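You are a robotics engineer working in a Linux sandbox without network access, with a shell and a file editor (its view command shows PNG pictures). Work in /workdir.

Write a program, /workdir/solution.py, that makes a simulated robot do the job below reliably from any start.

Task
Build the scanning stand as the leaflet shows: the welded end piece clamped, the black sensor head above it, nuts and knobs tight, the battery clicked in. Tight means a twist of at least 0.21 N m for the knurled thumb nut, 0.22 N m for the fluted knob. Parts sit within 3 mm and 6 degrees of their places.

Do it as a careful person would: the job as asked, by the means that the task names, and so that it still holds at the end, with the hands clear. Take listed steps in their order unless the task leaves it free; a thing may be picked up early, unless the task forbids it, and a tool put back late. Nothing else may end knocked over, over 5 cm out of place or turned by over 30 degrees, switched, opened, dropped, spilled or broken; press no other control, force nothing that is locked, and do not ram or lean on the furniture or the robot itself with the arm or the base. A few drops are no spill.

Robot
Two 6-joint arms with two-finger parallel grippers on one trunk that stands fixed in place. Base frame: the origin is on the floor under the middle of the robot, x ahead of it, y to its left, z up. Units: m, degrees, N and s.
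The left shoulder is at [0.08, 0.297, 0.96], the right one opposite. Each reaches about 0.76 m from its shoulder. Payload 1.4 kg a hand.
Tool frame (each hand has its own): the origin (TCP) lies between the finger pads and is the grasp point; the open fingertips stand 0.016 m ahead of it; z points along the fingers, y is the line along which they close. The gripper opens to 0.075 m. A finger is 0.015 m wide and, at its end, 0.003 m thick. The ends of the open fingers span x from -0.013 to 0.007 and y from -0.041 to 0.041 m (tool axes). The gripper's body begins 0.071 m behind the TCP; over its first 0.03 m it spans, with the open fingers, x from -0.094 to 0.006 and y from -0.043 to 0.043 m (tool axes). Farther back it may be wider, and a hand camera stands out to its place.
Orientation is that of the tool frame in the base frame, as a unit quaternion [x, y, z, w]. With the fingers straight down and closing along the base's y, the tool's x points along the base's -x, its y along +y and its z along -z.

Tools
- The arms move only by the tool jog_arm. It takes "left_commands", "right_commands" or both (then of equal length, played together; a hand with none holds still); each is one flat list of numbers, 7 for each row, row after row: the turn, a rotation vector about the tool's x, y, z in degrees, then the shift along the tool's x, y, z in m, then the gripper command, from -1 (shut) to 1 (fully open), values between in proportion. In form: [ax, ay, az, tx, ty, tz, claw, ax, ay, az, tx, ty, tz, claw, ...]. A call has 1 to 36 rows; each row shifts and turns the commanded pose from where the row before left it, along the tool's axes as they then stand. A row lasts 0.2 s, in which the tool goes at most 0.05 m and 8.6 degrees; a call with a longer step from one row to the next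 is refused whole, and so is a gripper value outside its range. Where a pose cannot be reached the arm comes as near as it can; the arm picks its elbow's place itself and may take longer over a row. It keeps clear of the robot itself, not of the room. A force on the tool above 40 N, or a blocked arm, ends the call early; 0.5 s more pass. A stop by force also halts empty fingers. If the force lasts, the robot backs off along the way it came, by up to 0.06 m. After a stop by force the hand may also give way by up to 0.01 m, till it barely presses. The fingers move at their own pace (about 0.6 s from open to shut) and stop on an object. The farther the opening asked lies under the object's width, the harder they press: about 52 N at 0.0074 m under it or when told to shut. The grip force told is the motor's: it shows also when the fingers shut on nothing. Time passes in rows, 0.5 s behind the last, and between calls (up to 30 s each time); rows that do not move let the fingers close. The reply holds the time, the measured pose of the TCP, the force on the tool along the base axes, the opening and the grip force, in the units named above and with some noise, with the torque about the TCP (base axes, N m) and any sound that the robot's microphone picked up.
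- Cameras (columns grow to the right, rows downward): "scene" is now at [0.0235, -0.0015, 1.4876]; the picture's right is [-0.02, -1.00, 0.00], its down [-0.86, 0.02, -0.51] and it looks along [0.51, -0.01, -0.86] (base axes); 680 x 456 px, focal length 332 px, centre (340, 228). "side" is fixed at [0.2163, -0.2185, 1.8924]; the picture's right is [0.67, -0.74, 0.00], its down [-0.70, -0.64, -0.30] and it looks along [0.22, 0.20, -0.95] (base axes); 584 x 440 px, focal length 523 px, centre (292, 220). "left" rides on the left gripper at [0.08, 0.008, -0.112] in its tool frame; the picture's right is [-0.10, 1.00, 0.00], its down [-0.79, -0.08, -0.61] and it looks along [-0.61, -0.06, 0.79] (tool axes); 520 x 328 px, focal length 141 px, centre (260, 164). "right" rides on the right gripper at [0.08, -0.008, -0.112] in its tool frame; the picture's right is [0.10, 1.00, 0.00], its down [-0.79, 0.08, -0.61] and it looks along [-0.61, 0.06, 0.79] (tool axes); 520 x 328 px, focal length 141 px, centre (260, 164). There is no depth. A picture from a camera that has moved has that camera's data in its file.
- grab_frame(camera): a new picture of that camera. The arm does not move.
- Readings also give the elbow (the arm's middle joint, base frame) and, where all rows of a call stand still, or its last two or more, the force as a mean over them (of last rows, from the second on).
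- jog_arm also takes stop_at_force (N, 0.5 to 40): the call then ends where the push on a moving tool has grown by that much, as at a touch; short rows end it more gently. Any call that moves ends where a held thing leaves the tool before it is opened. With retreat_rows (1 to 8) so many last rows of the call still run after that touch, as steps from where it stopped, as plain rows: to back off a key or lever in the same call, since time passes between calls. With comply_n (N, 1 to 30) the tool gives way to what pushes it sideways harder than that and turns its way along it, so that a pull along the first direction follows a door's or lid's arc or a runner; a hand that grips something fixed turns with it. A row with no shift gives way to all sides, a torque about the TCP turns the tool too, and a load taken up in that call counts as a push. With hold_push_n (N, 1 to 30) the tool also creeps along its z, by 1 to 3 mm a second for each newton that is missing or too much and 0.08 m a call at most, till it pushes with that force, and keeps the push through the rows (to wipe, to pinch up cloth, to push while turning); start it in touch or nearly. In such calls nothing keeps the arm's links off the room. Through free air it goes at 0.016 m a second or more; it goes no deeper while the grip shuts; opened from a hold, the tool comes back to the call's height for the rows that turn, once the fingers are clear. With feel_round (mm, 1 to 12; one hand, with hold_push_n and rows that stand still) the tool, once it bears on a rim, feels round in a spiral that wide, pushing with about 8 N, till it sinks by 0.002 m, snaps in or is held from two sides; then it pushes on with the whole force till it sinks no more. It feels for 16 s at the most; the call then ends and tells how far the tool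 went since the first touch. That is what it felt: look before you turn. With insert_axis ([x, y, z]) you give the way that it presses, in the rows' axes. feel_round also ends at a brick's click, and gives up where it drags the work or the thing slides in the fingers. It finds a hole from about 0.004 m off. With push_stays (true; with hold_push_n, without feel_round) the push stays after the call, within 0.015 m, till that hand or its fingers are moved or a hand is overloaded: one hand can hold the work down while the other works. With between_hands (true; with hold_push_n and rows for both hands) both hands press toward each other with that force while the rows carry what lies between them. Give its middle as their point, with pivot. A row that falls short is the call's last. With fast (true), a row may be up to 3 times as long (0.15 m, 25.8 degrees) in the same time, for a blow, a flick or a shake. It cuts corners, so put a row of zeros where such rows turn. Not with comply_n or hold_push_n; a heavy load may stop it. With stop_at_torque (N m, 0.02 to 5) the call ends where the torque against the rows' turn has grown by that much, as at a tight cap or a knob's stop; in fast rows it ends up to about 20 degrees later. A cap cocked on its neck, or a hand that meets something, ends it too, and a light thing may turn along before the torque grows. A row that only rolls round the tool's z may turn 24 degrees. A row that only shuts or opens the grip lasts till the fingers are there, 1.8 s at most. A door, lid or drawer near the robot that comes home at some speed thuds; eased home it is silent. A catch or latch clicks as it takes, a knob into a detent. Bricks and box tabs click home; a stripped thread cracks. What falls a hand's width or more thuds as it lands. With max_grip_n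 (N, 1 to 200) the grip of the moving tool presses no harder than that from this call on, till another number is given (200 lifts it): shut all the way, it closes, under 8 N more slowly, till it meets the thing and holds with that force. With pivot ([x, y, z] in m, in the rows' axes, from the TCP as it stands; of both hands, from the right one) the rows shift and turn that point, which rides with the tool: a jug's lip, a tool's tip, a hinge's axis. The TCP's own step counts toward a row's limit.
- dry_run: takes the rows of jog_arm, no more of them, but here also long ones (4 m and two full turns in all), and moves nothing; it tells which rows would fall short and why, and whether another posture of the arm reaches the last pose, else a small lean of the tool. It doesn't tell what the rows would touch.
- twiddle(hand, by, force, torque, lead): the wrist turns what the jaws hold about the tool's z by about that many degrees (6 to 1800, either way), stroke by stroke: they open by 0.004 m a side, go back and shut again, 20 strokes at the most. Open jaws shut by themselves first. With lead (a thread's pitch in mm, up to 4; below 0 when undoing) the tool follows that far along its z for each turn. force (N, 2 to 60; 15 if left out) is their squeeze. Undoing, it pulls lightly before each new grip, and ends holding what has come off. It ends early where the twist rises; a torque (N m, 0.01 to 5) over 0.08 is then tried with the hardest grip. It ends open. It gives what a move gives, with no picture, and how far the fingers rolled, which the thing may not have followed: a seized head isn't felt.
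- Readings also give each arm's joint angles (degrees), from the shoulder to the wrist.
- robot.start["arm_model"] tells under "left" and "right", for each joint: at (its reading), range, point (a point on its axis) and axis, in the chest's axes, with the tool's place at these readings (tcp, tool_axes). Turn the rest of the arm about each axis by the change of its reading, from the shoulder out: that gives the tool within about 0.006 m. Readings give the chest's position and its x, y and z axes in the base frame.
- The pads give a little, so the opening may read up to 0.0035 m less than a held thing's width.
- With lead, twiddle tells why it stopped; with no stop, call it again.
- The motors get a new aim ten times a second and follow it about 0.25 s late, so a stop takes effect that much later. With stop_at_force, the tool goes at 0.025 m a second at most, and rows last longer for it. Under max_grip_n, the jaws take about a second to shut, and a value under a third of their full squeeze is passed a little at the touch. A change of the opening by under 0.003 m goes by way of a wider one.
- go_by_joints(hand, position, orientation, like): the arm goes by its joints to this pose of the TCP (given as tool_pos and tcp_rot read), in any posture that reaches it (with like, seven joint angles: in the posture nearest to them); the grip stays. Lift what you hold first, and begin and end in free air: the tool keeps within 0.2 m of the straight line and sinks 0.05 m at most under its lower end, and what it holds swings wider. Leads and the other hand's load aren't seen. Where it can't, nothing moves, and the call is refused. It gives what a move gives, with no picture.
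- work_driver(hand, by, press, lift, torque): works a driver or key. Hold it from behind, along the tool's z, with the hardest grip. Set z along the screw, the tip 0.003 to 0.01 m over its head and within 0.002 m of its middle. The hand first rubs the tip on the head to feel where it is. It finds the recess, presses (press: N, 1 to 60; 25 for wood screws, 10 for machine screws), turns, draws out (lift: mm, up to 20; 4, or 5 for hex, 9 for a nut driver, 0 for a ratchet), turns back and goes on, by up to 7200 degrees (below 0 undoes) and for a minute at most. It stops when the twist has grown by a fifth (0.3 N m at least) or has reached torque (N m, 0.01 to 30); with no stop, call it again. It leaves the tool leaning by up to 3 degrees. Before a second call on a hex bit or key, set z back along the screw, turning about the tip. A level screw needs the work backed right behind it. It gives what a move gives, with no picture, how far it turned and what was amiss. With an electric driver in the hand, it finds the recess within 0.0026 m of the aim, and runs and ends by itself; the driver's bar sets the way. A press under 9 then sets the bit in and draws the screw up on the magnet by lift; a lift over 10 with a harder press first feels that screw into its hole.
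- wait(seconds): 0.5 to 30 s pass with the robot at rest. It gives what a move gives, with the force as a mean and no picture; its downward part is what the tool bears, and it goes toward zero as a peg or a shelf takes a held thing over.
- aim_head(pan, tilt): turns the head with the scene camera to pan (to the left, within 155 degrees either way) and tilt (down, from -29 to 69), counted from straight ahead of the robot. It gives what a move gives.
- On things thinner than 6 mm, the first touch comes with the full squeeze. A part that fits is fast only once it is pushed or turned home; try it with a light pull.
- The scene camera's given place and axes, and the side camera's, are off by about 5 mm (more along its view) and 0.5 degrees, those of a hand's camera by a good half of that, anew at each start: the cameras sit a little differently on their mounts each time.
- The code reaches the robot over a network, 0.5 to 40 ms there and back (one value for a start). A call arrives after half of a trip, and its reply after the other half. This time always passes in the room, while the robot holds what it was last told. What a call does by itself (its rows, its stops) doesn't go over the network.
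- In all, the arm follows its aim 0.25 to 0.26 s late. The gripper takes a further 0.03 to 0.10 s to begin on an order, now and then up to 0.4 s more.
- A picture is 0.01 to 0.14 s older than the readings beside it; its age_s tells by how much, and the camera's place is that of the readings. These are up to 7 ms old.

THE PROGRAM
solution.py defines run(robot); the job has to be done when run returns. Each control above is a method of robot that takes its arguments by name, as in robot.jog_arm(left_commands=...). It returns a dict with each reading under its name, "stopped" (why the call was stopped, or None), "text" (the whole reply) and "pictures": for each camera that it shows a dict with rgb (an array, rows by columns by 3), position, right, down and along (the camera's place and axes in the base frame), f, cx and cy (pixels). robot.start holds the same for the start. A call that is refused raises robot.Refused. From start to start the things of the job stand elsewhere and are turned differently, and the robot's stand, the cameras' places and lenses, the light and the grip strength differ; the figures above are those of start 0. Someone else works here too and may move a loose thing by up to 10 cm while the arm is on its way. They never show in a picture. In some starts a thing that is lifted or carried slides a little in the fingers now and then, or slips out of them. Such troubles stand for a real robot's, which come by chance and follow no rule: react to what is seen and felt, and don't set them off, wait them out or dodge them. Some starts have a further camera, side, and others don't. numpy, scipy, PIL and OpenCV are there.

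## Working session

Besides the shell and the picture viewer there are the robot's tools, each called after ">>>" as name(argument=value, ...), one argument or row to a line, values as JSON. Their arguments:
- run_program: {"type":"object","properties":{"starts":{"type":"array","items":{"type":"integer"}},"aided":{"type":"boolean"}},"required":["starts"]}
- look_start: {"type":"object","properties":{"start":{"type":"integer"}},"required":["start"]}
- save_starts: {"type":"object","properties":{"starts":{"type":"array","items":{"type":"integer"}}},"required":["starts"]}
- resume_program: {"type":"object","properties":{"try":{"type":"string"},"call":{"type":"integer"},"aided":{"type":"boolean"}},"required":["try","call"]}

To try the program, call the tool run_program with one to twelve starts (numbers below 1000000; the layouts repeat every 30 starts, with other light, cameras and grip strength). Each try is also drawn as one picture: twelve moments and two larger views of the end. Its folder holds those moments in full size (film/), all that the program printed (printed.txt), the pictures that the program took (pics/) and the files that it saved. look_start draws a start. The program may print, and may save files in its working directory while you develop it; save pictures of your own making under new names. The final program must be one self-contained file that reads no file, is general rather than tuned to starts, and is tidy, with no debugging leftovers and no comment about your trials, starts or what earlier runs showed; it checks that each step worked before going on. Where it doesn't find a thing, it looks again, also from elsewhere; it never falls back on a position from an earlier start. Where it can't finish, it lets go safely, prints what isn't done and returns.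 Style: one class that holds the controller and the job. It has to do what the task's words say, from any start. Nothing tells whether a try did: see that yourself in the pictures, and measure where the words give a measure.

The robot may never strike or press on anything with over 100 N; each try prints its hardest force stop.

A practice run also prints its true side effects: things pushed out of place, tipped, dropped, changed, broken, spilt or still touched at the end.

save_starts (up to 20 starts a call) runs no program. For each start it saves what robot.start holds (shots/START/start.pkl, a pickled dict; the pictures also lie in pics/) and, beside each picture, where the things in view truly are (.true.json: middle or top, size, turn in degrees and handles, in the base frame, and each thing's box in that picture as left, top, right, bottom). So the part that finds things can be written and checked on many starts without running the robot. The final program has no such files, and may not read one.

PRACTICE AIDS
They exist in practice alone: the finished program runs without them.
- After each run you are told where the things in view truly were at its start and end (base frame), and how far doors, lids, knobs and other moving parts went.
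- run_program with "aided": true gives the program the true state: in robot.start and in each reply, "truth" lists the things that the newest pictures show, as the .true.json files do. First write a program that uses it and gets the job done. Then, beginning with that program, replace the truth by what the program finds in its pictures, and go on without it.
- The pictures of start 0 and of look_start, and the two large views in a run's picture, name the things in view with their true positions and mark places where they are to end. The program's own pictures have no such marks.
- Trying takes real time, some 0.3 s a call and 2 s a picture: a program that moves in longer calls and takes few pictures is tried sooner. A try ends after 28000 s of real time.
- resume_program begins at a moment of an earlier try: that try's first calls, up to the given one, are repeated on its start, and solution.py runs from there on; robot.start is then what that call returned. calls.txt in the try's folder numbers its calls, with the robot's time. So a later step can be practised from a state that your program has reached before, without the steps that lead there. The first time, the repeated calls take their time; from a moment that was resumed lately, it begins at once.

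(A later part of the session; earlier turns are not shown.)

```bash
cd /workdir/dev && cat p70_motion.py p82_plan.py p83_handle.py
```

```text
# -------------------------------------------------------------- the job

WIDE_OPEN = 0.075
MOVE_COST = 2.5
PUSH = 2.5
RUN_UP = 0.003
FIRM_TWIST = 0.48


class StandBuilder:
    """Finds the parts, and puts them together in the leaflet's order."""

    def __init__(self, robot):
        self.robot = robot
        self.mishaps = (RuntimeError, LookupError, ValueError, robot.Refused)
        self.chance = np.random.default_rng(0)
        self.fixtures = [(TABLE, ORIGIN), (PLATE, ORIGIN), (RACKS, ORIGIN)]
        self.trunk = []
        self.parts = []
        self.scene_pose = None
        self.lost_at = np.full(3, np.inf)
        self.carrier = ORIGIN
        self.clicked = False
        self.arms = [self.new_arm('left', 1), self.new_arm('right', -1)]
        self.read(robot.start)

    def new_arm(self, name, side):
        stand = pose((0.06, 0.3 * side, 0.96))
        return Record(name=name, side=side, stand=stand, foot=stand, mount=None, errors=USUAL,
                      spread=np.diag(DOUBT ** 2), joints=None, command=None, synced=False,
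                      drag=np.array([-DRAG, DRAG]), ways=np.zeros(6), opening=WIDE_OPEN,
                      part=None, hold=None)

    # ---------------------------------------------------------- moving

    def read(self, reply):
        """Takes the readings of a reply into the arms' state."""
        self.clicked |= 'snap' in reply.get('text', '').partition('heard')[2]
        for arm in self.arms:
            arm.angles = list(reply[f'{arm.name}_joint angles'])
            arm.gap = max(0.0, reply[f'{arm.name}_finger_gap'])
            arm.force = np.array(reply.get(f'{arm.name}_mean force')
                                 or reply[f'{arm.name}_wrist_force'])
            arm.moment = np.array(reply[f'{arm.name}_moment'])
            signs = (-arm.side, 1, 1, 1, arm.side, arm.side)
            tool = chain((np.delete(arm.angles, 2) - (0, 0, 90, 90, 90, 0)) * signs)[-1]
            tool[:3, 3] = reply[f'{arm.name}_tool_pos'] - arm.stand[:3, 3]
            before, arm.joints = arm.joints, joints_for(tool)
            if arm.command is None:
                arm.command, arm.synced = arm.joints, False
            if before is not None:
                self.forget(arm, np.exp(-np.abs(arm.joints - before).max() / 20))
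            arm.sides = np.tanh((arm.command - arm.joints) / DRAG * 2)
            self.locate(arm)
        return reply

    @staticmethod
    def locate(arm):
        arm.tool = true_tool(arm, arm.errors)
        arm.posture = arm.joints + joint_errors(arm.errors, arm.joints, arm.sides)
        if arm.part:
            arm.part.pose = arm.tool @ arm.hold

    @staticmethod
    def forget(arm, kept):
        """Lets the part of the hand's error that follows no rule fade to this share."""
        share = np.ones_like(DOUBT)
        share[WANDER] = kept
        arm.errors = arm.errors * share
        arm.spread = arm.spread * np.outer(share, share) + np.diag((1 - share ** 2) * DOUBT ** 2)

    def send(self, arm, commands, **options):
        """Plays these joint commands, one or more rows each; returns the last reply.

        A nearly straight elbow is moved slowly, since the hand then lags its readings.
        """
        if not arm.synced:
            self.sync(arm)
        commands = np.array([arm.command, *np.clip(commands, LOWEST - RESERVE, HIGHEST + RESERVE)])
        claw = float(np.clip(2 * arm.opening / WIDE_OPEN - 1, -1, 1))
        aims, rows = chain(commands)[-1], []
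        lags = np.abs(np.diff(straightness(commands[:, 2] - STRAIGHT))) * 14
        for aim, goal, lag in zip(aims, aims[1:], lags):
            count = 1 + int(max(np.linalg.norm(goal[:3, 3] - aim[:3, 3]) / 0.048, lag,
                                np.linalg.norm(turn_between(aim, goal)) / 8.4))
            steps = between(aim, goal, np.arange(count + 1) / count)
            rows += [[*turn_between(ORIGIN, change), *change[:3, 3], claw]
                     for change in inverse(steps[:-1]) @ steps[1:]]
        for first in range(0, len(rows), 36):
            flat = np.ravel(rows[first:first + 36]).tolist()
            reply = self.robot.jog_arm(**{f'{arm.name}_commands': flat}, **options)
            if reply['stopped']:
                break
        arm.command = None if reply['stopped'] else commands[-1]
        self.read(reply)
        if arm.part and arm.gap < max(arm.grip.width - 0.007, MM):
            part, arm.part = arm.part, None
            self.lose(part, 'slipped out of the fingers')
        return reply

    def sync(self, arm):
        """Gives the arm an absolute command, so that it is known where the next rows start."""
        aim = arm.stand @ chain(arm.command)[-1]
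        try:
            self.read(self.robot.go_by_joints(
                hand=arm.name, position=aim[:3, 3].tolist(), like=arm.angles,
                orientation=Rotation.from_matrix(aim[:3, :3]).as_quat().tolist()))
            arm.synced = True
        except self.robot.Refused:
            arm.synced = False

    @staticmethod
    def leads(arm, postures, ways):
        """How far the command must lead the readings, for friction and for what the hand holds."""
        lead = arm.drag.mean(0) + ways * (arm.drag[1] - arm.drag[0]) / 2
        if arm.part:
            kind = arm.part.kind
            lead = lead + strain(postures, apply(arm.hold, kind.shape.middle), kind.weight * Z)
        return lead

    def follow(self, arm, path, free=True, **options):
        """Moves through these true postures.

        In free air the friction is learnt from how far the joints trail at the end.
        """
        if leeway(arm, path[-1]) < min(leeway(arm, arm.posture), -4):
            raise RuntimeError(f'the {arm.name} arm does not reach so far')
        ways = []
        for step in np.diff(path, axis=0, prepend=[arm.posture]):
            arm.ways = np.clip(arm.ways + step / DRAG * 6, -1, 1)
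            ways.append(arm.ways)
        readings = path - joint_errors(arm.errors, path - arm.errors[OFFSET], np.array(ways))
        commands = readings + self.leads(arm, path, np.array(ways))
        reply = self.send(arm, [*commands, commands[-1]], **options)
        if free and reply['stopped']:
            raise RuntimeError(f"the {arm.name} arm was {reply['stopped']}")
        if free and np.linalg.norm((chain(readings[-1])[-1] - chain(arm.joints)[-1])[:3, 3]) > 0.03:
            arm.command, arm.synced = arm.joints, False
            raise RuntimeError(f'the {arm.name} arm fell short of its way')
        if free:
            weights = np.clip([-arm.ways, arm.ways], 0, 1)
            arm.drag = np.clip(arm.drag + 0.5 * weights * (readings[-1] - arm.joints),
                               [-2.5 * DRAG, -0.3 * DRAG], [0.3 * DRAG, 2.5 * DRAG])
        return reply

    def bear(self, arm, frame, force, rows=2):
        """Commands the held part to this pose, and so far beyond it as to exert this force."""
        tool = frame @ inverse(arm.hold)
        aim, lower = posture(arm, np.array([tool, shifted(tool, -2 * MM * Z)]))
        arm.ways = np.clip((lower - aim) / DRAG * 6, -1, 1)
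        command = (aim - joint_errors(arm.errors, arm.joints, arm.ways)
                   + self.leads(arm, aim, arm.ways)
                   + strain(aim, apply(arm.hold, arm.part.kind.tip), force))
        return self.send(arm, np.linspace(arm.command, command, rows + 1)[1:])

    def glide(self, arm, tool, step=0.012, **options):
        """Moves the tool straight to this pose."""
        count = 1 + int(max(np.linalg.norm(tool[:3, 3] - arm.tool[:3, 3]) / step,
                            np.linalg.norm(turn_between(arm.tool, tool)) / 6))
        tools = between(arm.tool, tool, np.arange(1, count + 1) / count)
        return self.follow(arm, posture(arm, tools), **options)

    def open_to(self, arm, opening, **options):
        arm.opening = min(opening, WIDE_OPEN)
        return self.send(arm, [arm.command] * 2, **options)

    def bodies(self, arm=None, without=None, alone=False):
        """All that may stand in the way of this arm, or in a camera's view."""
        skipped = (without, arm and arm.part)
        return (self.fixtures + (self.trunk if arm else [])
                + [(part.kind.shape, part.pose) for part in self.parts
                   if not any(part is other for other in skipped)]
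                + [body for other in self.arms if other is not arm and not alone
                   for body in arm_bodies(other)])

    def travel(self, arm, tool):
        """Moves the tool to this pose, round everything on the bench."""
        self.sync(arm)
        corners = self.route(arm, tool)
        places = chain(corners)[-1][:, :3, 3]
        rows = np.maximum(np.linalg.norm(np.diff(places, axis=0), axis=1) / 0.04,
                          np.abs(np.diff(corners, axis=0)).max(1) / 8)
        marks = np.r_[0, np.cumsum(rows + 1e-6)]
        count = int(marks[-1]) + 4
        pace = np.minimum(np.minimum(np.arange(count), np.arange(count)[::-1]) + 1, 3)
        stops = np.cumsum(pace) / pace.sum() * marks[-1]
        self.follow(arm, np.stack([np.interp(stops, marks, one) for one in corners.T], 1))

    def route(self, arm, tool):
        """The corners, as postures, of a short way with room to spare."""
        bodies, gap, load = self.bodies(arm), max(arm.gap, arm.opening), np.zeros((0, 4))
        if arm.part:
            points = apply(arm.hold, arm.part.kind.shape.marks)
            load = np.c_[points, np.full(len(points), 2 * MM)]
        ends = np.array([arm.posture, posture(arm, tool)])
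        at_ends = arm_room(arm, ends, gap, bodies, load)
        nodes = np.vstack([self.detours(arm, ends[0]), self.detours(arm, ends[1])])
        nodes = np.r_[ends, nodes[arm_room(arm, nodes, gap, bodies, load) > 0.004]]
        places = chain(nodes)[-1][:, :3, 3]
        lengths = (np.linalg.norm(places[:, None] - places, axis=2) + 0.03
                   + np.abs(nodes[:, None] - nodes).max(2) * 0.002)

        @cache
        def spare(first, second):
            count = 3 + int(lengths[first, second] / 0.012)
            postures = np.linspace(nodes[first], nodes[second], count)
            away = np.linalg.norm(chain(postures)[-1][:, None, :3, 3] - places[:2], axis=2)
            free = arm_room(arm, postures, gap, bodies, load)
            return np.where(free > (at_ends - MM + 0.15 * away).min(1), np.inf, free).min()

        for wanted in (0.022, 0.012, 0.004):
            costs = lengths.copy()
            while True:
                earlier = dijkstra(costs, indices=1, return_predecessors=True)[1]
                if earlier[0] < 0:
                    break
                way = [0]
                while way[-1] != 1:
                    way.append(earlier[way[-1]])
                tight = next((leg for leg in zip(way, way[1:]) if spare(*leg) < wanted), None)
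                if tight is None:
                    return nodes[way]
                costs[tight] = costs[tight[::-1]] = 0
        raise LookupError(f'the {arm.name} arm finds no free way')

    def detours(self, arm, joints):
        """Postures above this one and drawn back from it, also with the wrist straightened."""
        plain, out = joints * (1, 1, 1, 1, 0, 0), spin(Z, joints[0])[:3, 0]
        shifts = [up * Z - back * out for up in (0.03, 0.08, 0.14, 0.21, 0.3)
                  for back in (0, 0.04, 0.11, 0.22)]
        tools = np.array([shifted(true_chain(arm, one)[-1], shift)
                          for one in (joints, plain) for shift in shifts])
        postures = posture(arm, tools)
        return postures[leeway(arm, postures) > 0]

    def parking(self, arm):
        return arm.foot @ chain(np.array([48 * arm.side, -3, 9, -42, 0, 0.0]))[-1]

    def park(self, arm):
        if np.linalg.norm(arm.tool[:3, 3] - self.parking(arm)[:3, 3]) > 0.04:
            self.travel(arm, self.parking(arm))


    # -------------------------------------------------------- planning

    def pose_costs(self, arm, tools, width, lift, bodies):
        """How awkward it is to grip at each of these tool poses and to come and go from above."""
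        costs = np.full(len(tools), np.inf)
        postures = posture(arm, np.array([shifted(tools, up * Z)
                                          for up in (0, 6 * MM, lift / 2, lift)]))
        within = leeway(arm, postures).min(0) > 0
        if within.any():
            postures = postures[:, within]
            free = arm_room(arm, postures, width + 10 * MM, bodies, enough=0.016)
            cost = (3 * ramp(free[1:].min(0), 0.016, 0) ** 3
                    + 2 * ramp(leeway(arm, postures).min(0), 15, 0) ** 2
                    + 2 * ramp(postures[..., 2].min(0) - STRAIGHT, 45, 5) ** 2)
            costs[within] = np.where(free.min(0) > 0.8 * MM, cost, np.inf)
        return costs

    def grip_costs(self, arm, part, frame, grips, fussy=1):
        """For each grip on the part at this pose, the least cost and the tool's pose for it."""
        bodies, lift = self.bodies(arm, part, alone=True), part.kind.depth + 0.01
        tools = frame @ part.kind.twins @ np.array([grip.tool for grip in grips])[:, None]
        costs = np.zeros(tools.shape[:2]) + [[grip.cost] for grip in grips]
        for width in {grip.width for grip in grips}:
            alike = [grip.width == width for grip in grips]
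            costs[alike] += self.pose_costs(arm, tools[alike].reshape(-1, 4, 4), width, lift,
                                            bodies).reshape(sum(alike), -1)
        sight = angle(apply(tools, EYE) - frame[:3, 3], Z)
        costs += fussy * ((sight - 35) / 45) ** 2 + (angle(tools[..., :3, 2], -Z) / 70) ** 2
        return costs.min(1), tools[np.arange(len(grips)), costs.argmin(1)]

    def stations(self, part, rests, count=9):
        """Free poses, on the table or the plate, in which the part can rest for a new grip."""
        shape, bodies = part.kind.shape, self.bodies(None, part, alone=True)
        spots = corners_of(np.arange(-0.185, 0.2, 0.015), np.arange(-0.54, 0.55, 0.015), (0,))
        spots[:, 2] = ground_height(spots)
        free, stations = np.zeros(len(spots)), []
        for level in (0, DECK * MM):
            on = np.isclose(spots[:, 2], level)
            free[on] = room(spots[on, None] + np.outer((0.004, 0.025, 0.05), Z), 0,
                            higher_than(level, bodies), 0.12)
        merit = np.minimum(free, shape.radius + 0.025) - 0.05 * apart(spots, -0.08 * X)
        for _ in range(count):
            spot = spots[np.argmax(merit)]
            merit[apart(spots, spot) < 0.075] = -1
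            frames = shifted(np.array([frame for frame, _ in rest_poses(part.kind, rests, 22.5)]),
                             spot)
            points = apply(frames, shape.points)
            feet = points[..., 2] < spot[2] + MM
            borne = (np.isclose(ground_height(points), spot[2]) & on_table(points, -0.012)
                     & (apart(points[..., None, :], HOLES).min(-1) > 0.007))
            spare = room(apply(frames, shape.marks), 0, higher_than(spot[2], bodies))
            costs = 1 - 30 * spare + 2 * (frames[:, 2, 2] < 0.9) + 5 * (points[..., 2].max(1) > 0.1)
            firm = (borne | ~feet).all(1) & (spare > 0.008)
            stations += [Record(pose=frame, depth=0, seat=None, cost=cost)
                         for frame, cost in zip(frames[firm], costs[firm])]
        return stations

    def holders(self, part):
        """Empty holes of the plate, or the rack, in which the part can wait for a new grip."""
        frames, depth = [], part.kind.depth
        if part.name in PEGS:
            frames = pose(np.c_[SPARE_HOLES, [PEG_FOOT] * 4] * MM)
        elif part.name == 'square post':
            frames = part.kind.seats
        elif part.name == 'sensor bridge':
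            frames, depth = [BRIDGE_RACK], 0
        return [Record(pose=frame, depth=depth, seat=None, cost=0) for frame in frames
                if all(apart(other.pose[:3, 3], frame[:3, 3]) > 0.02 for other in self.parts)]

    def move(self, arm, part, grip, target):
        """The move of a part to a target with this grip, with the part's pose at both ends."""
        start, end = (self.grip_costs(arm, part, frame, [grip], fussy)[1][0]
                      @ inverse(grip.tool) for frame, fussy in ((part.pose, 0.5), (target.pose, 1)))
        return Record(arm=arm, grip=grip, start=start, end=end, depth=target.depth,
                      seat=target.seat)

    def plan(self, part, goal):
        """The first move on the cheapest way of a part to its goal, with new grips in between."""
        kind, targets = part.kind, [Record(pose=part.pose, cost=0)]
        costs = [[self.grip_costs(arm, part, part.pose, kind.grips, 0.5)[0] for arm in self.arms]]
        stages = ((lambda: [goal], 2.2 * MOVE_COST),
                  (lambda: self.holders(part) or self.stations(part, kind.rests[:1]),
                   6 * MOVE_COST),
                  (lambda: self.stations(part, kind.rests[:2]), np.inf))
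        for more, enough in stages:
            targets += more()
            costs += [[self.grip_costs(arm, part, one.pose, kind.grips)[0] for arm in self.arms]
                      for one in targets[len(costs):]]
            table = np.array(costs)
            moves = np.array([(table + row).min((1, 2)) + MOVE_COST + one.cost
                              for row, one in zip(table, targets)])
            total, then = dijkstra(moves, indices=1, return_predecessors=True)
            if total[0] < enough:
                arm, grip = np.unravel_index((table[0] + table[then[0]]).argmin(), table.shape[1:])
                return self.move(self.arms[arm], part, kind.grips[grip], targets[then[0]])
        return None


    # -------------------------------------------------------- handling

    def approach(self, arm, tool, within=0.8 * MM):
        """Glides to a pose, and makes up for what friction leaves undone."""
        for _ in range(3):
            self.glide(arm, tool)
            if np.linalg.norm(arm.tool[:3, 3] - tool[:3, 3]) < within:
                break

    def track(self, arm, part):
        """Looks whether a part is still where it was, and refines its pose."""
        shots = self.shots([self.look(arm)], part)
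        turn = 0.01 if part.kind.round and abs(part.pose[2, 2]) > 0.95 else 2
        best = fit([shots[0][::2]], part.kind.shape, part.pose,
                   np.diag([2 * MM, 2 * MM, MM, 0.3, 0.3, turn]), (5, 4, 3, 2, 2, 2))
        if best.count > 30 and likeness(*shots[0][:2], part.kind, best.pose, shots[0][2])[0] < 0:
            self.lose(part, 'has been moved')
        part.pose = best.pose
        return best

    def pick(self, part, move):
        arm, grip, part.pose = move.arm, move.grip, move.start
        self.take_turn(arm)
        tool, bodies = part.pose @ grip.tool, self.bodies(arm, part)
        top = apply(part.pose, part.kind.shape.points)[:, 2].max()
        hover = max(top + 0.022 - tool[2, 3], 0.025)
        way = posture(arm, np.array([shifted(tool, up * Z) for up in (0, hover / 2, hover)]))
        arm.opening = max((min(grip.width + more * MM, WIDE_OPEN) for more in (24, 17, 10)),
                          key=lambda gap: arm_room(arm, way, gap, bodies, enough=0.005).min() // MM)
        self.travel(arm, shifted(tool, hover * Z))
        for up in (0.008, 0):
            self.track(arm, part)
            self.approach(arm, shifted(part.pose @ grip.tool, up * Z), 1.5 * MM + up)
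        self.open_to(arm, 0, max_grip_n=200)
        if abs(arm.gap - grip.width + MM) > 0.005:
            self.lose(part, 'is not between the fingers')
        hold = inverse(arm.tool) @ part.pose
        point, across = apply(hold, grip.point), hold[:3, :3] @ grip.tool[:3, 1]
        centring = pose(-point[1] * Y, unit(np.cross(across, Y)) * angle(across, Y))
        arm.part, arm.hold, arm.grip = part, about(point, centring) @ hold, grip
        self.glide(arm, shifted(arm.tool, (part.kind.depth + 0.01) * Z), step=0.008)

    def check_hold(self, arm, slack=1.0):
        """Looks how the part sits in the fingers; its distance from the camera does not show."""
        part, view = arm.part, self.look(arm)
        axes, freedom = arm.tool[:3, :3], np.zeros((6, 5))
        turns = axes * (0.6, 2.0, 0.01 if part.kind.round else 0.5)
        lever = middle_of(part) - apply(part.pose, arm.grip.point)
        freedom[:3, 0] = unit(np.cross(axes[:, 1], middle_of(part) - view.pose[:3, 3])) * 1.5 * MM
        freedom[:3, 1] = axes[:, 1] * 0.5 * MM
        freedom[:, 2:] = np.r_[np.cross(np.radians(turns.T), lever).T, turns]
        best = fit([(view, view.robot + self.bodies(arm)[1:])], part.kind.shape, part.pose,
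                   freedom * slack, (5, 4, 3, 2, 2, 2))
        arm.hold = inverse(arm.tool) @ best.pose
        self.locate(arm)
        return best

    def carry(self, arm, frame, height, **options):
        """Glides the held part to this height over a pose."""
        self.glide(arm, shifted(frame, height * Z) @ inverse(arm.hold), step=0.004, **options)

    def place(self, move):
        arm, part = move.arm, move.arm.part
        self.check_hold(arm)
        self.travel(arm, shifted(move.end, (move.depth + 0.012) * Z) @ inverse(arm.hold))
        self.check_hold(arm)
        if move.depth:
            self.insert(arm, move.end)
        else:
            self.carry(arm, move.end, 0.005)
            self.carry(arm, move.end, 0, free=False)
            self.bear(arm, shifted(move.end, offset(part, move.end)), -1.5 * Z)
        self.release(arm)
        part.pose = move.end
        if move.seat is not None:
            self.confirm(arm, part)
            part.seat = move.seat

    def sitting(self, views, part):
        """The part's measured pose if the views show it where it is meant to be, else None."""
        shots = self.shots(views, part)
        best = fit([shot[::2] for shot in shots], part.kind.shape, part.pose,
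                   np.diag([1.5 * MM, 1.5 * MM, 3 * MM, 2, 2, 0.01 if part.kind.round else 2]),
                   (5, 4, 3, 2, 2, 2))
        score = np.mean([likeness(view, maps, part.kind, best.pose, screens)[0]
                         for view, maps, screens in shots])
        near = (np.linalg.norm(offset(part, best.pose)) < 0.003
                and np.linalg.norm(turn_between(part.pose, best.pose)) < 5.5)
        self.note = score, best
        return best.pose if near and score > 0.1 else None

    def confirm(self, arm, part):
        """Looks whether a part sits in its seat; one that carries others is measured for them."""
        if part.name not in CARRIERS and self.sitting([self.look(arm)], part) is not None:
            return
        seen = self.sitting(self.close_views(middle_of(part), part.kind.shape.radius, part), part)
        if seen is None:
            raise RuntimeError(f'the {part.name} does not sit in its place')
        if part.name in CARRIERS:
            level = pose((seen - part.pose)[:3, 3] * (1, 1, 0), turn_between(part.pose, seen) * Z)
            change = about(part.pose[:3, 3], level)
            part.pose, self.carrier = change @ part.pose, change @ self.carrier

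    def release(self, arm):
        part = arm.part
        self.bear(arm, part.pose, 0 * Z)
        arm.part = None
        self.open_to(arm, arm.gap + 0.012)
        top = apply(part.pose, part.kind.shape.points)[:, 2].max()
        self.glide(arm, shifted(arm.tool, np.clip(top + 0.022 - arm.tool[2, 3], 0.02, 0.04) * Z))

    def put_down(self, arm):
        """Sets the held part down at the handiest free place."""
        part = arm.part
        targets = self.holders(part) or self.stations(part, part.kind.rests[:1])
        costs = [self.grip_costs(arm, part, one.pose, [arm.grip])[0] for one in targets]
        self.place(self.move(arm, part, arm.grip, targets[np.argmin(costs)]))
```

```bash
cd /workdir/dev && cat p84_insert.py p85_screw.py p86_fetch.py p87_job.py
```

```text
    # ------------------------------------------------------- inserting

    def leaning(self, arm, mouth):
        """A way to stroke the held part over the mouth, and its leaning pose there."""
        kind = arm.part.kind
        ways = kind.ways @ mouth[:3, :3].T
        frames = about(apply(mouth, kind.tip), pose(turn=np.cross(Z, ways) * kind.lean)) @ mouth
        costs = self.pose_costs(arm, frames @ inverse(arm.hold), arm.grip.width - 0.008, 0.01,
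                                self.bodies(arm)).clip(None, 9)
        costs -= 0.01 * leeway(arm, posture(arm, frames @ inverse(arm.hold)))
        lever = np.linalg.norm(arm.grip.point - kind.tip)
        costs += np.abs(ways @ arm.tool[:3, 0]) * lever / 0.05
        best = np.argmin(costs + self.chance.uniform(0, 0.7, len(ways)) * (costs < 8))
        return ways[best], frames[best]

    def hook(self, arm, mouth):
        """Strokes the leaning part over the mouth till it catches; False if it slides past."""
        part = arm.part
        way, frame = self.leaning(arm, mouth)
        start = shifted(frame, -RUN_UP * way)
        self.carry(arm, start, 0.009)
        self.carry(arm, start, 0.005, free=False)
        self.check_hold(arm, 0.5)
        self.carry(arm, start, 0, free=False)
        for pull in np.arange(0, 4.6, 0.5):
            off = offset(part, frame)
            if off[2] < -0.004:
                break
            if off @ way > 0.004 + pull * MM:
                return False
            ahead = unit((max(off @ way, 0) + 0.005) * way - off * (1, 1, 0))
            self.bear(arm, shifted(frame, off), pull * ahead - PUSH * Z)
        return True

    def sink(self, arm, goal, strokes=10):
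        """Presses the held part down upright, and works it to and fro wherever it sticks."""
        part, before, stuck = arm.part, np.inf, 0
        while stuck < strokes:
            off = offset(part, goal)
            if off[2] < 0:
                return
            stuck = stuck + 1 if off[2] > before - MM else 0
            before, pull = min(before, off[2]), min(0.7 * stuck, 3)
            way = unit((self.chance.normal(0, 0.5 * MM, 3) - off) * (1, 1, 0))
            twist = about(apply(goal, part.kind.tip), spin(Z, pull * self.chance.uniform(-1, 1)))
            self.bear(arm, shifted(twist @ goal, off), pull * way - (PUSH + 1) * Z, 3)

    def snap(self, arm, goal):
        """Presses the held part down harder and harder, till it is heard to click home."""
        frame = shifted(goal, offset(arm.part, goal))
        for force in (8, 12, 16, 20, 24):
            if not self.clicked:
                self.bear(arm, frame, -force * Z, 3)
        self.bear(arm, frame, 0 * Z)
        return self.clicked

    def insert(self, arm, goal):
        """Works the held part into its seat, and looks whether it is down."""
        part, self.clicked = arm.part, False
        for attempt in range(10):
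            aside = self.chance.normal(0, min(0.5 * attempt, 1.2) * MM, 3) * (1, 1, 0)
            mouth = shifted(goal, aside + part.kind.depth * Z)
            if not part.kind.lean:
                self.carry(arm, mouth, 0.005)
                self.check_hold(arm, 0.5)
                self.carry(arm, mouth, 0, free=False)
            if not part.kind.lean or self.hook(arm, mouth):
                self.sink(arm, goal)
            self.bear(arm, shifted(goal, offset(part, goal)), -PUSH * Z, 3)
            self.check_hold(arm, 0.5)
            if part.name == 'battery' and self.snap(arm, goal):
                return
            off = offset(part, goal)
            sight = unit(middle_of(part) - apply(arm.tool, EYE))
            if off[2] - sight[2] * (off[:2] @ sight[:2]) / (sight[:2] @ sight[:2] + 0.3) < 0.0025:
                self.bear(arm, shifted(goal, off), -8 * Z, 3)
                return
            over = off[2] - part.kind.depth
            if abs(over) < 0.005:
                arm.hold = inverse(arm.tool) @ shifted(part.pose, -0.7 * over * sight / sight[2])
            self.glide(arm, shifted(arm.tool, (0.01 - min(over, 0)) * Z), step=0.004, free=False)
            self.sync(arm)
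        raise RuntimeError(f'the {part.name} does not go into its seat')

    # -------------------------------------------------------- screwing

    def longest_stroke(self, part, seat):
        """The arm, the grip and the part's poses along the best turn that a hand can give it."""
        frames, strokes = seat @ spin(Z, np.arange(720, 0, -8)), []
        for arm in self.arms:
            bodies = self.bodies(arm, part, alone=True)
            for grip in part.kind.grips:
                costs = self.pose_costs(arm, frames @ grip.tool, grip.width, 0.02, bodies)
                run = max(np.split(np.arange(len(frames)), np.flatnonzero(costs > 2.5)), key=len)
                worth = 4 - grip.cost - (angle(grip.tool[:3, 2], -Z) / 40) ** 2
                strokes.append((np.sum(worth - costs[run[1:]]), arm, grip, frames[run[1:]]))
        return max(strokes, key=lambda one: one[0])[1:]

    def height_on_stud(self, arm, part, seat):
        """Looks how far a part on its stud still is above its seat."""
        view = self.look(arm)
        part.pose = fit([(view, view.robot + self.bodies(arm, part)[1:])], part.kind.shape,
                        part.pose, np.diag([0.3 * MM, 0.3 * MM, 3 * MM, 0.1, 0.1, 0.01])).pose
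        height = np.clip(offset(part, seat)[2], -MM, part.kind.thread + 0.004)
        part.pose = shifted(seat, height * Z)
        return height

    @staticmethod
    def twist(arm, part):
        """The torque with which the part resists being done up."""
        return arm.moment[2] + np.cross(arm.tool[:3, 3] - part.pose[:3, 3], arm.force)[2]

    def tighten(self, arm, part, path):
        """Turns along this path till the twist is well over tight; the steps taken, else 0."""
        twists = [0] * 5
        for step in path:
            self.follow(arm, np.array([step, step]), free=False)
            twists.append(self.twist(arm, part))
            if np.mean(twists[-2:]) > FIRM_TWIST or np.mean(twists[-5:]) > 0.8 * FIRM_TWIST:
                return len(twists) - 5
        return 0

    def screw(self, part, seat):
        """Runs a nut or a knob down its stud with a light grip, and does it up with a hard one."""
        arm, grip, frames = self.longest_stroke(part, seat)
        self.take_turn(arm)
        arm.opening, heights = grip.width + 0.009, [np.inf] * 4
        self.travel(arm, shifted(frames[0], offset(part, seat) + 0.025 * Z) @ grip.tool)
        self.glide(arm, shifted(frames[0], offset(part, seat)) @ grip.tool)
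        for _ in range(600 // len(frames)):
            heights.append(self.height_on_stud(arm, part, seat))
            down = heights[-1] < 0.5 * MM or heights[-5] - heights[-1] < 0.04 * MM * len(frames)
            back, path = (posture(arm, shifted(frames, (heights[-1] - lower) * Z) @ grip.tool)
                          for lower in (0, 2 * MM))
            self.open_to(arm, 0, max_grip_n=200 if down else 20)
            if abs(arm.gap - grip.width + MM) > 0.005:
                self.lose(part, 'is not on its stud')
            if down:
                steps = self.tighten(arm, part, path)
            else:
                steps = 0
                self.follow(arm, path, free=False)
            if steps and heights[-1] > 0.004:
                self.follow(arm, back[steps - 1::-1], free=False)
                steps = 1
            elif steps:
                self.follow(arm, back[[max(steps - 2, 0)]], free=False)
                self.open_to(arm, grip.width + 0.009)
                part.pose = seat
                return self.glide(arm, shifted(arm.tool, 0.03 * Z))
            self.open_to(arm, grip.width + 0.009)
            self.follow(arm, back[steps - 1::-1], free=False)
        raise RuntimeError(f'the {part.name} does not get tight')


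    # -------------------------------------------------------- fetching

    def reaches(self, arm, part, spots, ahead):
        """Free tool poses of all sorts that have one of these spots so far ahead of the TCP."""
        count, uniform = 60000, self.chance.uniform
        tools = (spin(Z, heading(middle_of(part) - arm.foot[:3, 3]))
                 @ spin(Y, uniform(-95, 10, count)) @ spin(X, self.chance.normal(0, 20, count))
                 @ spin(Z, uniform(-117, 117, count)) @ FINGERS_DOWN)
        tools = shifted(tools, self.chance.choice(spots, (2, count)).mean(0)) @ pose(-ahead * Z)
        tools = tools[leeway(arm, posture(arm, tools)) > 0][:4000]
        return tools[arm_room(arm, posture(arm, tools), 0, self.bodies(arm, part, True)) > MM]

    def odd_grips(self, arm, part):
        """Grips from any side on a part that lies out of reach of its usual ones."""
        skin, rises = skin_of(part.kind.shape), np.outer((0, 0.005, 0.01, 0.02), Z)[:, None]
        tools = inverse(part.pose) @ self.reaches(arm, part, apply(part.pose, skin), 0.012)
        grips = [grip for tool in tools if (grip := pinch(skin, tool))]
        return [grip for grip in sorted(grips, key=lambda one: one.cost)[:200]
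                for balls in [hand_balls(0, round(grip.width / MM) + 17)]
                if room(apply(part.pose @ grip.tool, balls[:, :3]) + rises, balls[:, 3],
                        [(part.kind.shape, part.pose)]).min() > MM]

    def presses(self, arm, part):
        """Shut fingertips on a low part, so far beyond its middle that it slides without tipping."""
        skin, middle = apply(part.pose, skin_of(part.kind.shape)), middle_of(part)
        skin = skin[apart(skin, middle + 0.005 * unit(middle - arm.foot[:3, 3])) < 1.5 * MM]
        spot, back = skin[skin[:, 2].argmax()], inverse(part.pose)
        tools = self.reaches(arm, part, [spot + 2 * MM * Z], 0.015)
        tools = tools[angle(tools[:, :3, 2], -Z) < 72][:200] if spot[2] < 0.06 else []
        return [Record(width=0, cost=3.5, point=apply(back, spot), tool=back @ tool)
                for tool in tools]

    def best_grips(self, part, odd=True):
        """The ways, as (cost, arm, grip), to get hold of a part as it lies, the handiest first."""
        options = []
        for arm in self.arms:
            grips = part.kind.grips
            if odd:
                grips = grips + self.odd_grips(arm, part) + self.presses(arm, part)
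            costs = self.grip_costs(arm, part, part.pose, grips, 0)[0]
            options += [(cost, arm, grip) for cost, grip in zip(costs, grips)]
        return sorted(options, key=lambda one: one[0])

    def handiness(self, part, frame):
        """The cost of the best usual grip on the part at this pose."""
        return min(self.grip_costs(arm, part, frame, part.kind.grips, 0)[0].min()
                   for arm in self.arms)

    def obstacle(self, part):
        """The loose part, if any, that keeps the hands from a good grip on this one."""
        parts, others = self.parts, [one for one in self.loose() if one is not part]
        hindered = self.best_grips(part)[0][0]
        self.parts = [one for one in parts if one.seat is not None]
        cost, arm, grip = self.best_grips(part)[0]
        joints = posture(arm, self.grip_costs(arm, part, part.pose, [grip], 0)[1][0])
        self.parts = parts
        return next((one for one in others if cost < hindered - 2 and arm_room(
            arm, joints, grip.width + 0.01, [(one.kind.shape, one.pose)]) < 0.005), None)

    def threatened(self, part):
        """Whether the stand, as it grows, will get in the way of the hand that takes this part."""
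        fixtures, names = self.fixtures, list(KINDS)
        self.fixtures = fixtures + [(KINDS[name].shape, seat)
                                    for name in names[:names.index(part.name)]
                                    for seat in KINDS[name].seats]
        later = self.handiness(part, part.pose)
        if later > 3:
            later = self.best_grips(part)[0][0]
        self.fixtures = fixtures
        return later > 3 and self.best_grips(part)[0][0] < later - 2

    def lifting(self, part, options):
        """A move, with one of these grips, to a place beside the plate where the part is handy."""
        stations = [one for one in self.stations(part, part.kind.rests[:2], 30) + self.holders(part)
                    if not ground_height(one.pose[None, :3, 3])]
        for cost, arm, grip in [one for one in options if one[2].width and one[0] < np.inf][:8]:
            costs = [self.grip_costs(arm, part, one.pose, [grip], 0)[0][0] + one.cost
                     for one in stations]
            for k in np.argsort(costs)[:40]:
                if costs[k] < np.inf and self.handiness(part, stations[k].pose) < 2:
                    return self.move(arm, part, grip, stations[k])
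        return None

    def dragging(self, part, options):
        """The arm, its pose on the part and the slide over the table that bring it nearest."""
        lengths, choices = np.arange(0, 0.125, 0.008), []
        presses = [one for one in options if not one[2].width and one[0] < np.inf][:6]
        for cost, arm, grip in presses:
            bodies, tool = self.bodies(arm, part, alone=True), part.pose @ grip.tool
            for turn in heading(arm.foot[:3, 3] - middle_of(part)) + np.arange(-75, 76, 15):
                slides = np.outer(lengths, spin(Z, turn)[:3, 0])
                spare = room(apply(pose(slides) @ part.pose, part.kind.shape.marks), 0,
                             higher_than(0, bodies))
                free = (spare > min(spare[0], 0.012) - MM) & np.isfinite(
                    self.pose_costs(arm, pose(slides) @ tool, 0, 0.02, bodies))
                slide = slides[max(np.cumprod(free).sum() - 1, 0)]
                gain = (apart(middle_of(part), arm.foot[:3, 3])
                        - apart(middle_of(part) + slide, arm.foot[:3, 3]))
                if gain > 0.01:
                    choices.append((gain - 0.01 * cost, arm, grip, slide))
        if not choices:
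            raise RuntimeError(f'no hand can get at the {part.name}')
        return max(choices, key=lambda one: one[0])[1:]

    def drag(self, part, arm, grip, slide):
        """Draws a part over the table with the shut fingertips."""
        self.take_turn(arm)
        arm.opening = 0.03
        self.travel(arm, shifted(part.pose @ grip.tool, 0.035 * Z))
        self.track(arm, part)
        arm.opening, tool = 0, part.pose @ grip.tool
        self.approach(arm, shifted(tool, 0.006 * Z), 2 * MM)
        path = posture(arm, pose(np.outer(np.linspace(0, 1, 30), slide)) @ tool)
        path += strain(path, 0.016 * Z, -(PUSH + 1.5 * part.kind.weight) * Z)
        self.follow(arm, np.r_[path[:1], path[:1], path], free=False)
        part.pose = shifted(part.pose, slide)
        self.glide(arm, shifted(tool, slide + 0.03 * Z), step=0.005, free=False)

    def fetch(self, part):
        """Brings an awkward part nearer, or first takes away what is in the way."""
        obstacle = self.obstacle(part)
        if obstacle:
            part = self.inspect(obstacle)
        options = self.best_grips(part)
        move = self.lifting(part, options) if options[0][2].width else None
        if move:
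            self.pick(part, move)
            self.place(move)
        else:
            self.drag(part, *self.dragging(part, options))

    # -------------------------------------------------------- building

    def let_go(self, arm):
        """Lowers the held part till it touches something, and opens the fingers."""
        drop = apply(arm.part.pose, arm.part.kind.shape.points)[:, 2].min()
        with suppress(*self.mishaps):
            self.glide(arm, shifted(arm.tool, -drop * Z), free=False, stop_at_force=8)
        if arm.part:
            self.release(arm)

    def recover(self):
        """After a mishap: frees the fingers, draws the hands up and puts down what they hold."""
        for arm in self.arms:
            for _ in range(3):
                with suppress(*self.mishaps):
                    if not arm.part and arm.opening < arm.gap + 0.002:
                        self.open_to(arm, arm.gap + 0.012, max_grip_n=200)
                    if arm.tool[2, 3] < self.parking(arm)[2, 3] - 0.01:
                        self.glide(arm, shifted(arm.tool, 0.03 * Z), step=0.006, free=False)
                if not arm.part:
                    break
                with suppress(*self.mishaps):
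                    self.put_down(arm)
            if arm.part:
                with suppress(*self.mishaps):
                    self.let_go(arm)

    def persist(self, step, *details, tries=7):
        """Does a step, and again after each mishap; tells whether it came off."""
        for _ in range(tries):
            try:
                step(*details)
                return True
            except self.mishaps as mishap:
                print(f'Mishap: {mishap}.')
                self.recover()
        return False

    def lay_out(self, name):
        """Finds all parts of a kind, and fetches those that the growing stand would shut in."""
        for _ in range(10):
            if self.lacking(name):
                self.survey(name)
            elif part := next((one for one in self.loose(name) if self.threatened(one)), None):
                self.fetch(self.inspect(part))
            else:
                return

    def fit_part(self, name, number):
        """Brings a part into its seat, by as many moves as that takes, and makes it fast."""
        kind = KINDS[name]
        seat = self.carrier @ kind.seats[number]
        goal = Record(pose=shifted(seat, kind.thread * Z), depth=kind.depth, seat=number, cost=0)
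        near = seat[:3, 3]
        for _ in range(12):
            for part in self.parts:
                if (part.name, part.seat) == (name, number):
                    return self.screw(part, seat) if kind.thread else None
            part = self.find(name, near)
            move = self.plan(part, goal)
            if move:
                self.pick(part, move)
                self.place(move)
            else:
                self.fetch(part)
            near = middle_of(part)
        raise RuntimeError(f'the {name} cannot be brought to its seat')

    def prepare(self):
        self.find_bench()
        self.spot([self.overview()], 0.1 * X, 0.64, KINDS)

    def build(self):
        """Does the whole job, and prints what is left undone."""
        steps = [(name, number) for name in KINDS for number in range(len(KINDS[name].seats))]
        if self.persist(self.prepare) and all(self.persist(self.calibrate, arm)
                                              for arm in self.arms):
            for name in KINDS:
                self.persist(self.lay_out, name, tries=3)
            while steps and self.persist(self.fit_part, *steps[0]):
                steps.pop(0)
        for arm in self.arms:
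            self.persist(self.park, arm, tries=3)
        for name, number in steps:
            print(f'Not done: {name} {number + 1} is not fitted.')


def run(robot):
    StandBuilder(robot).build()
```

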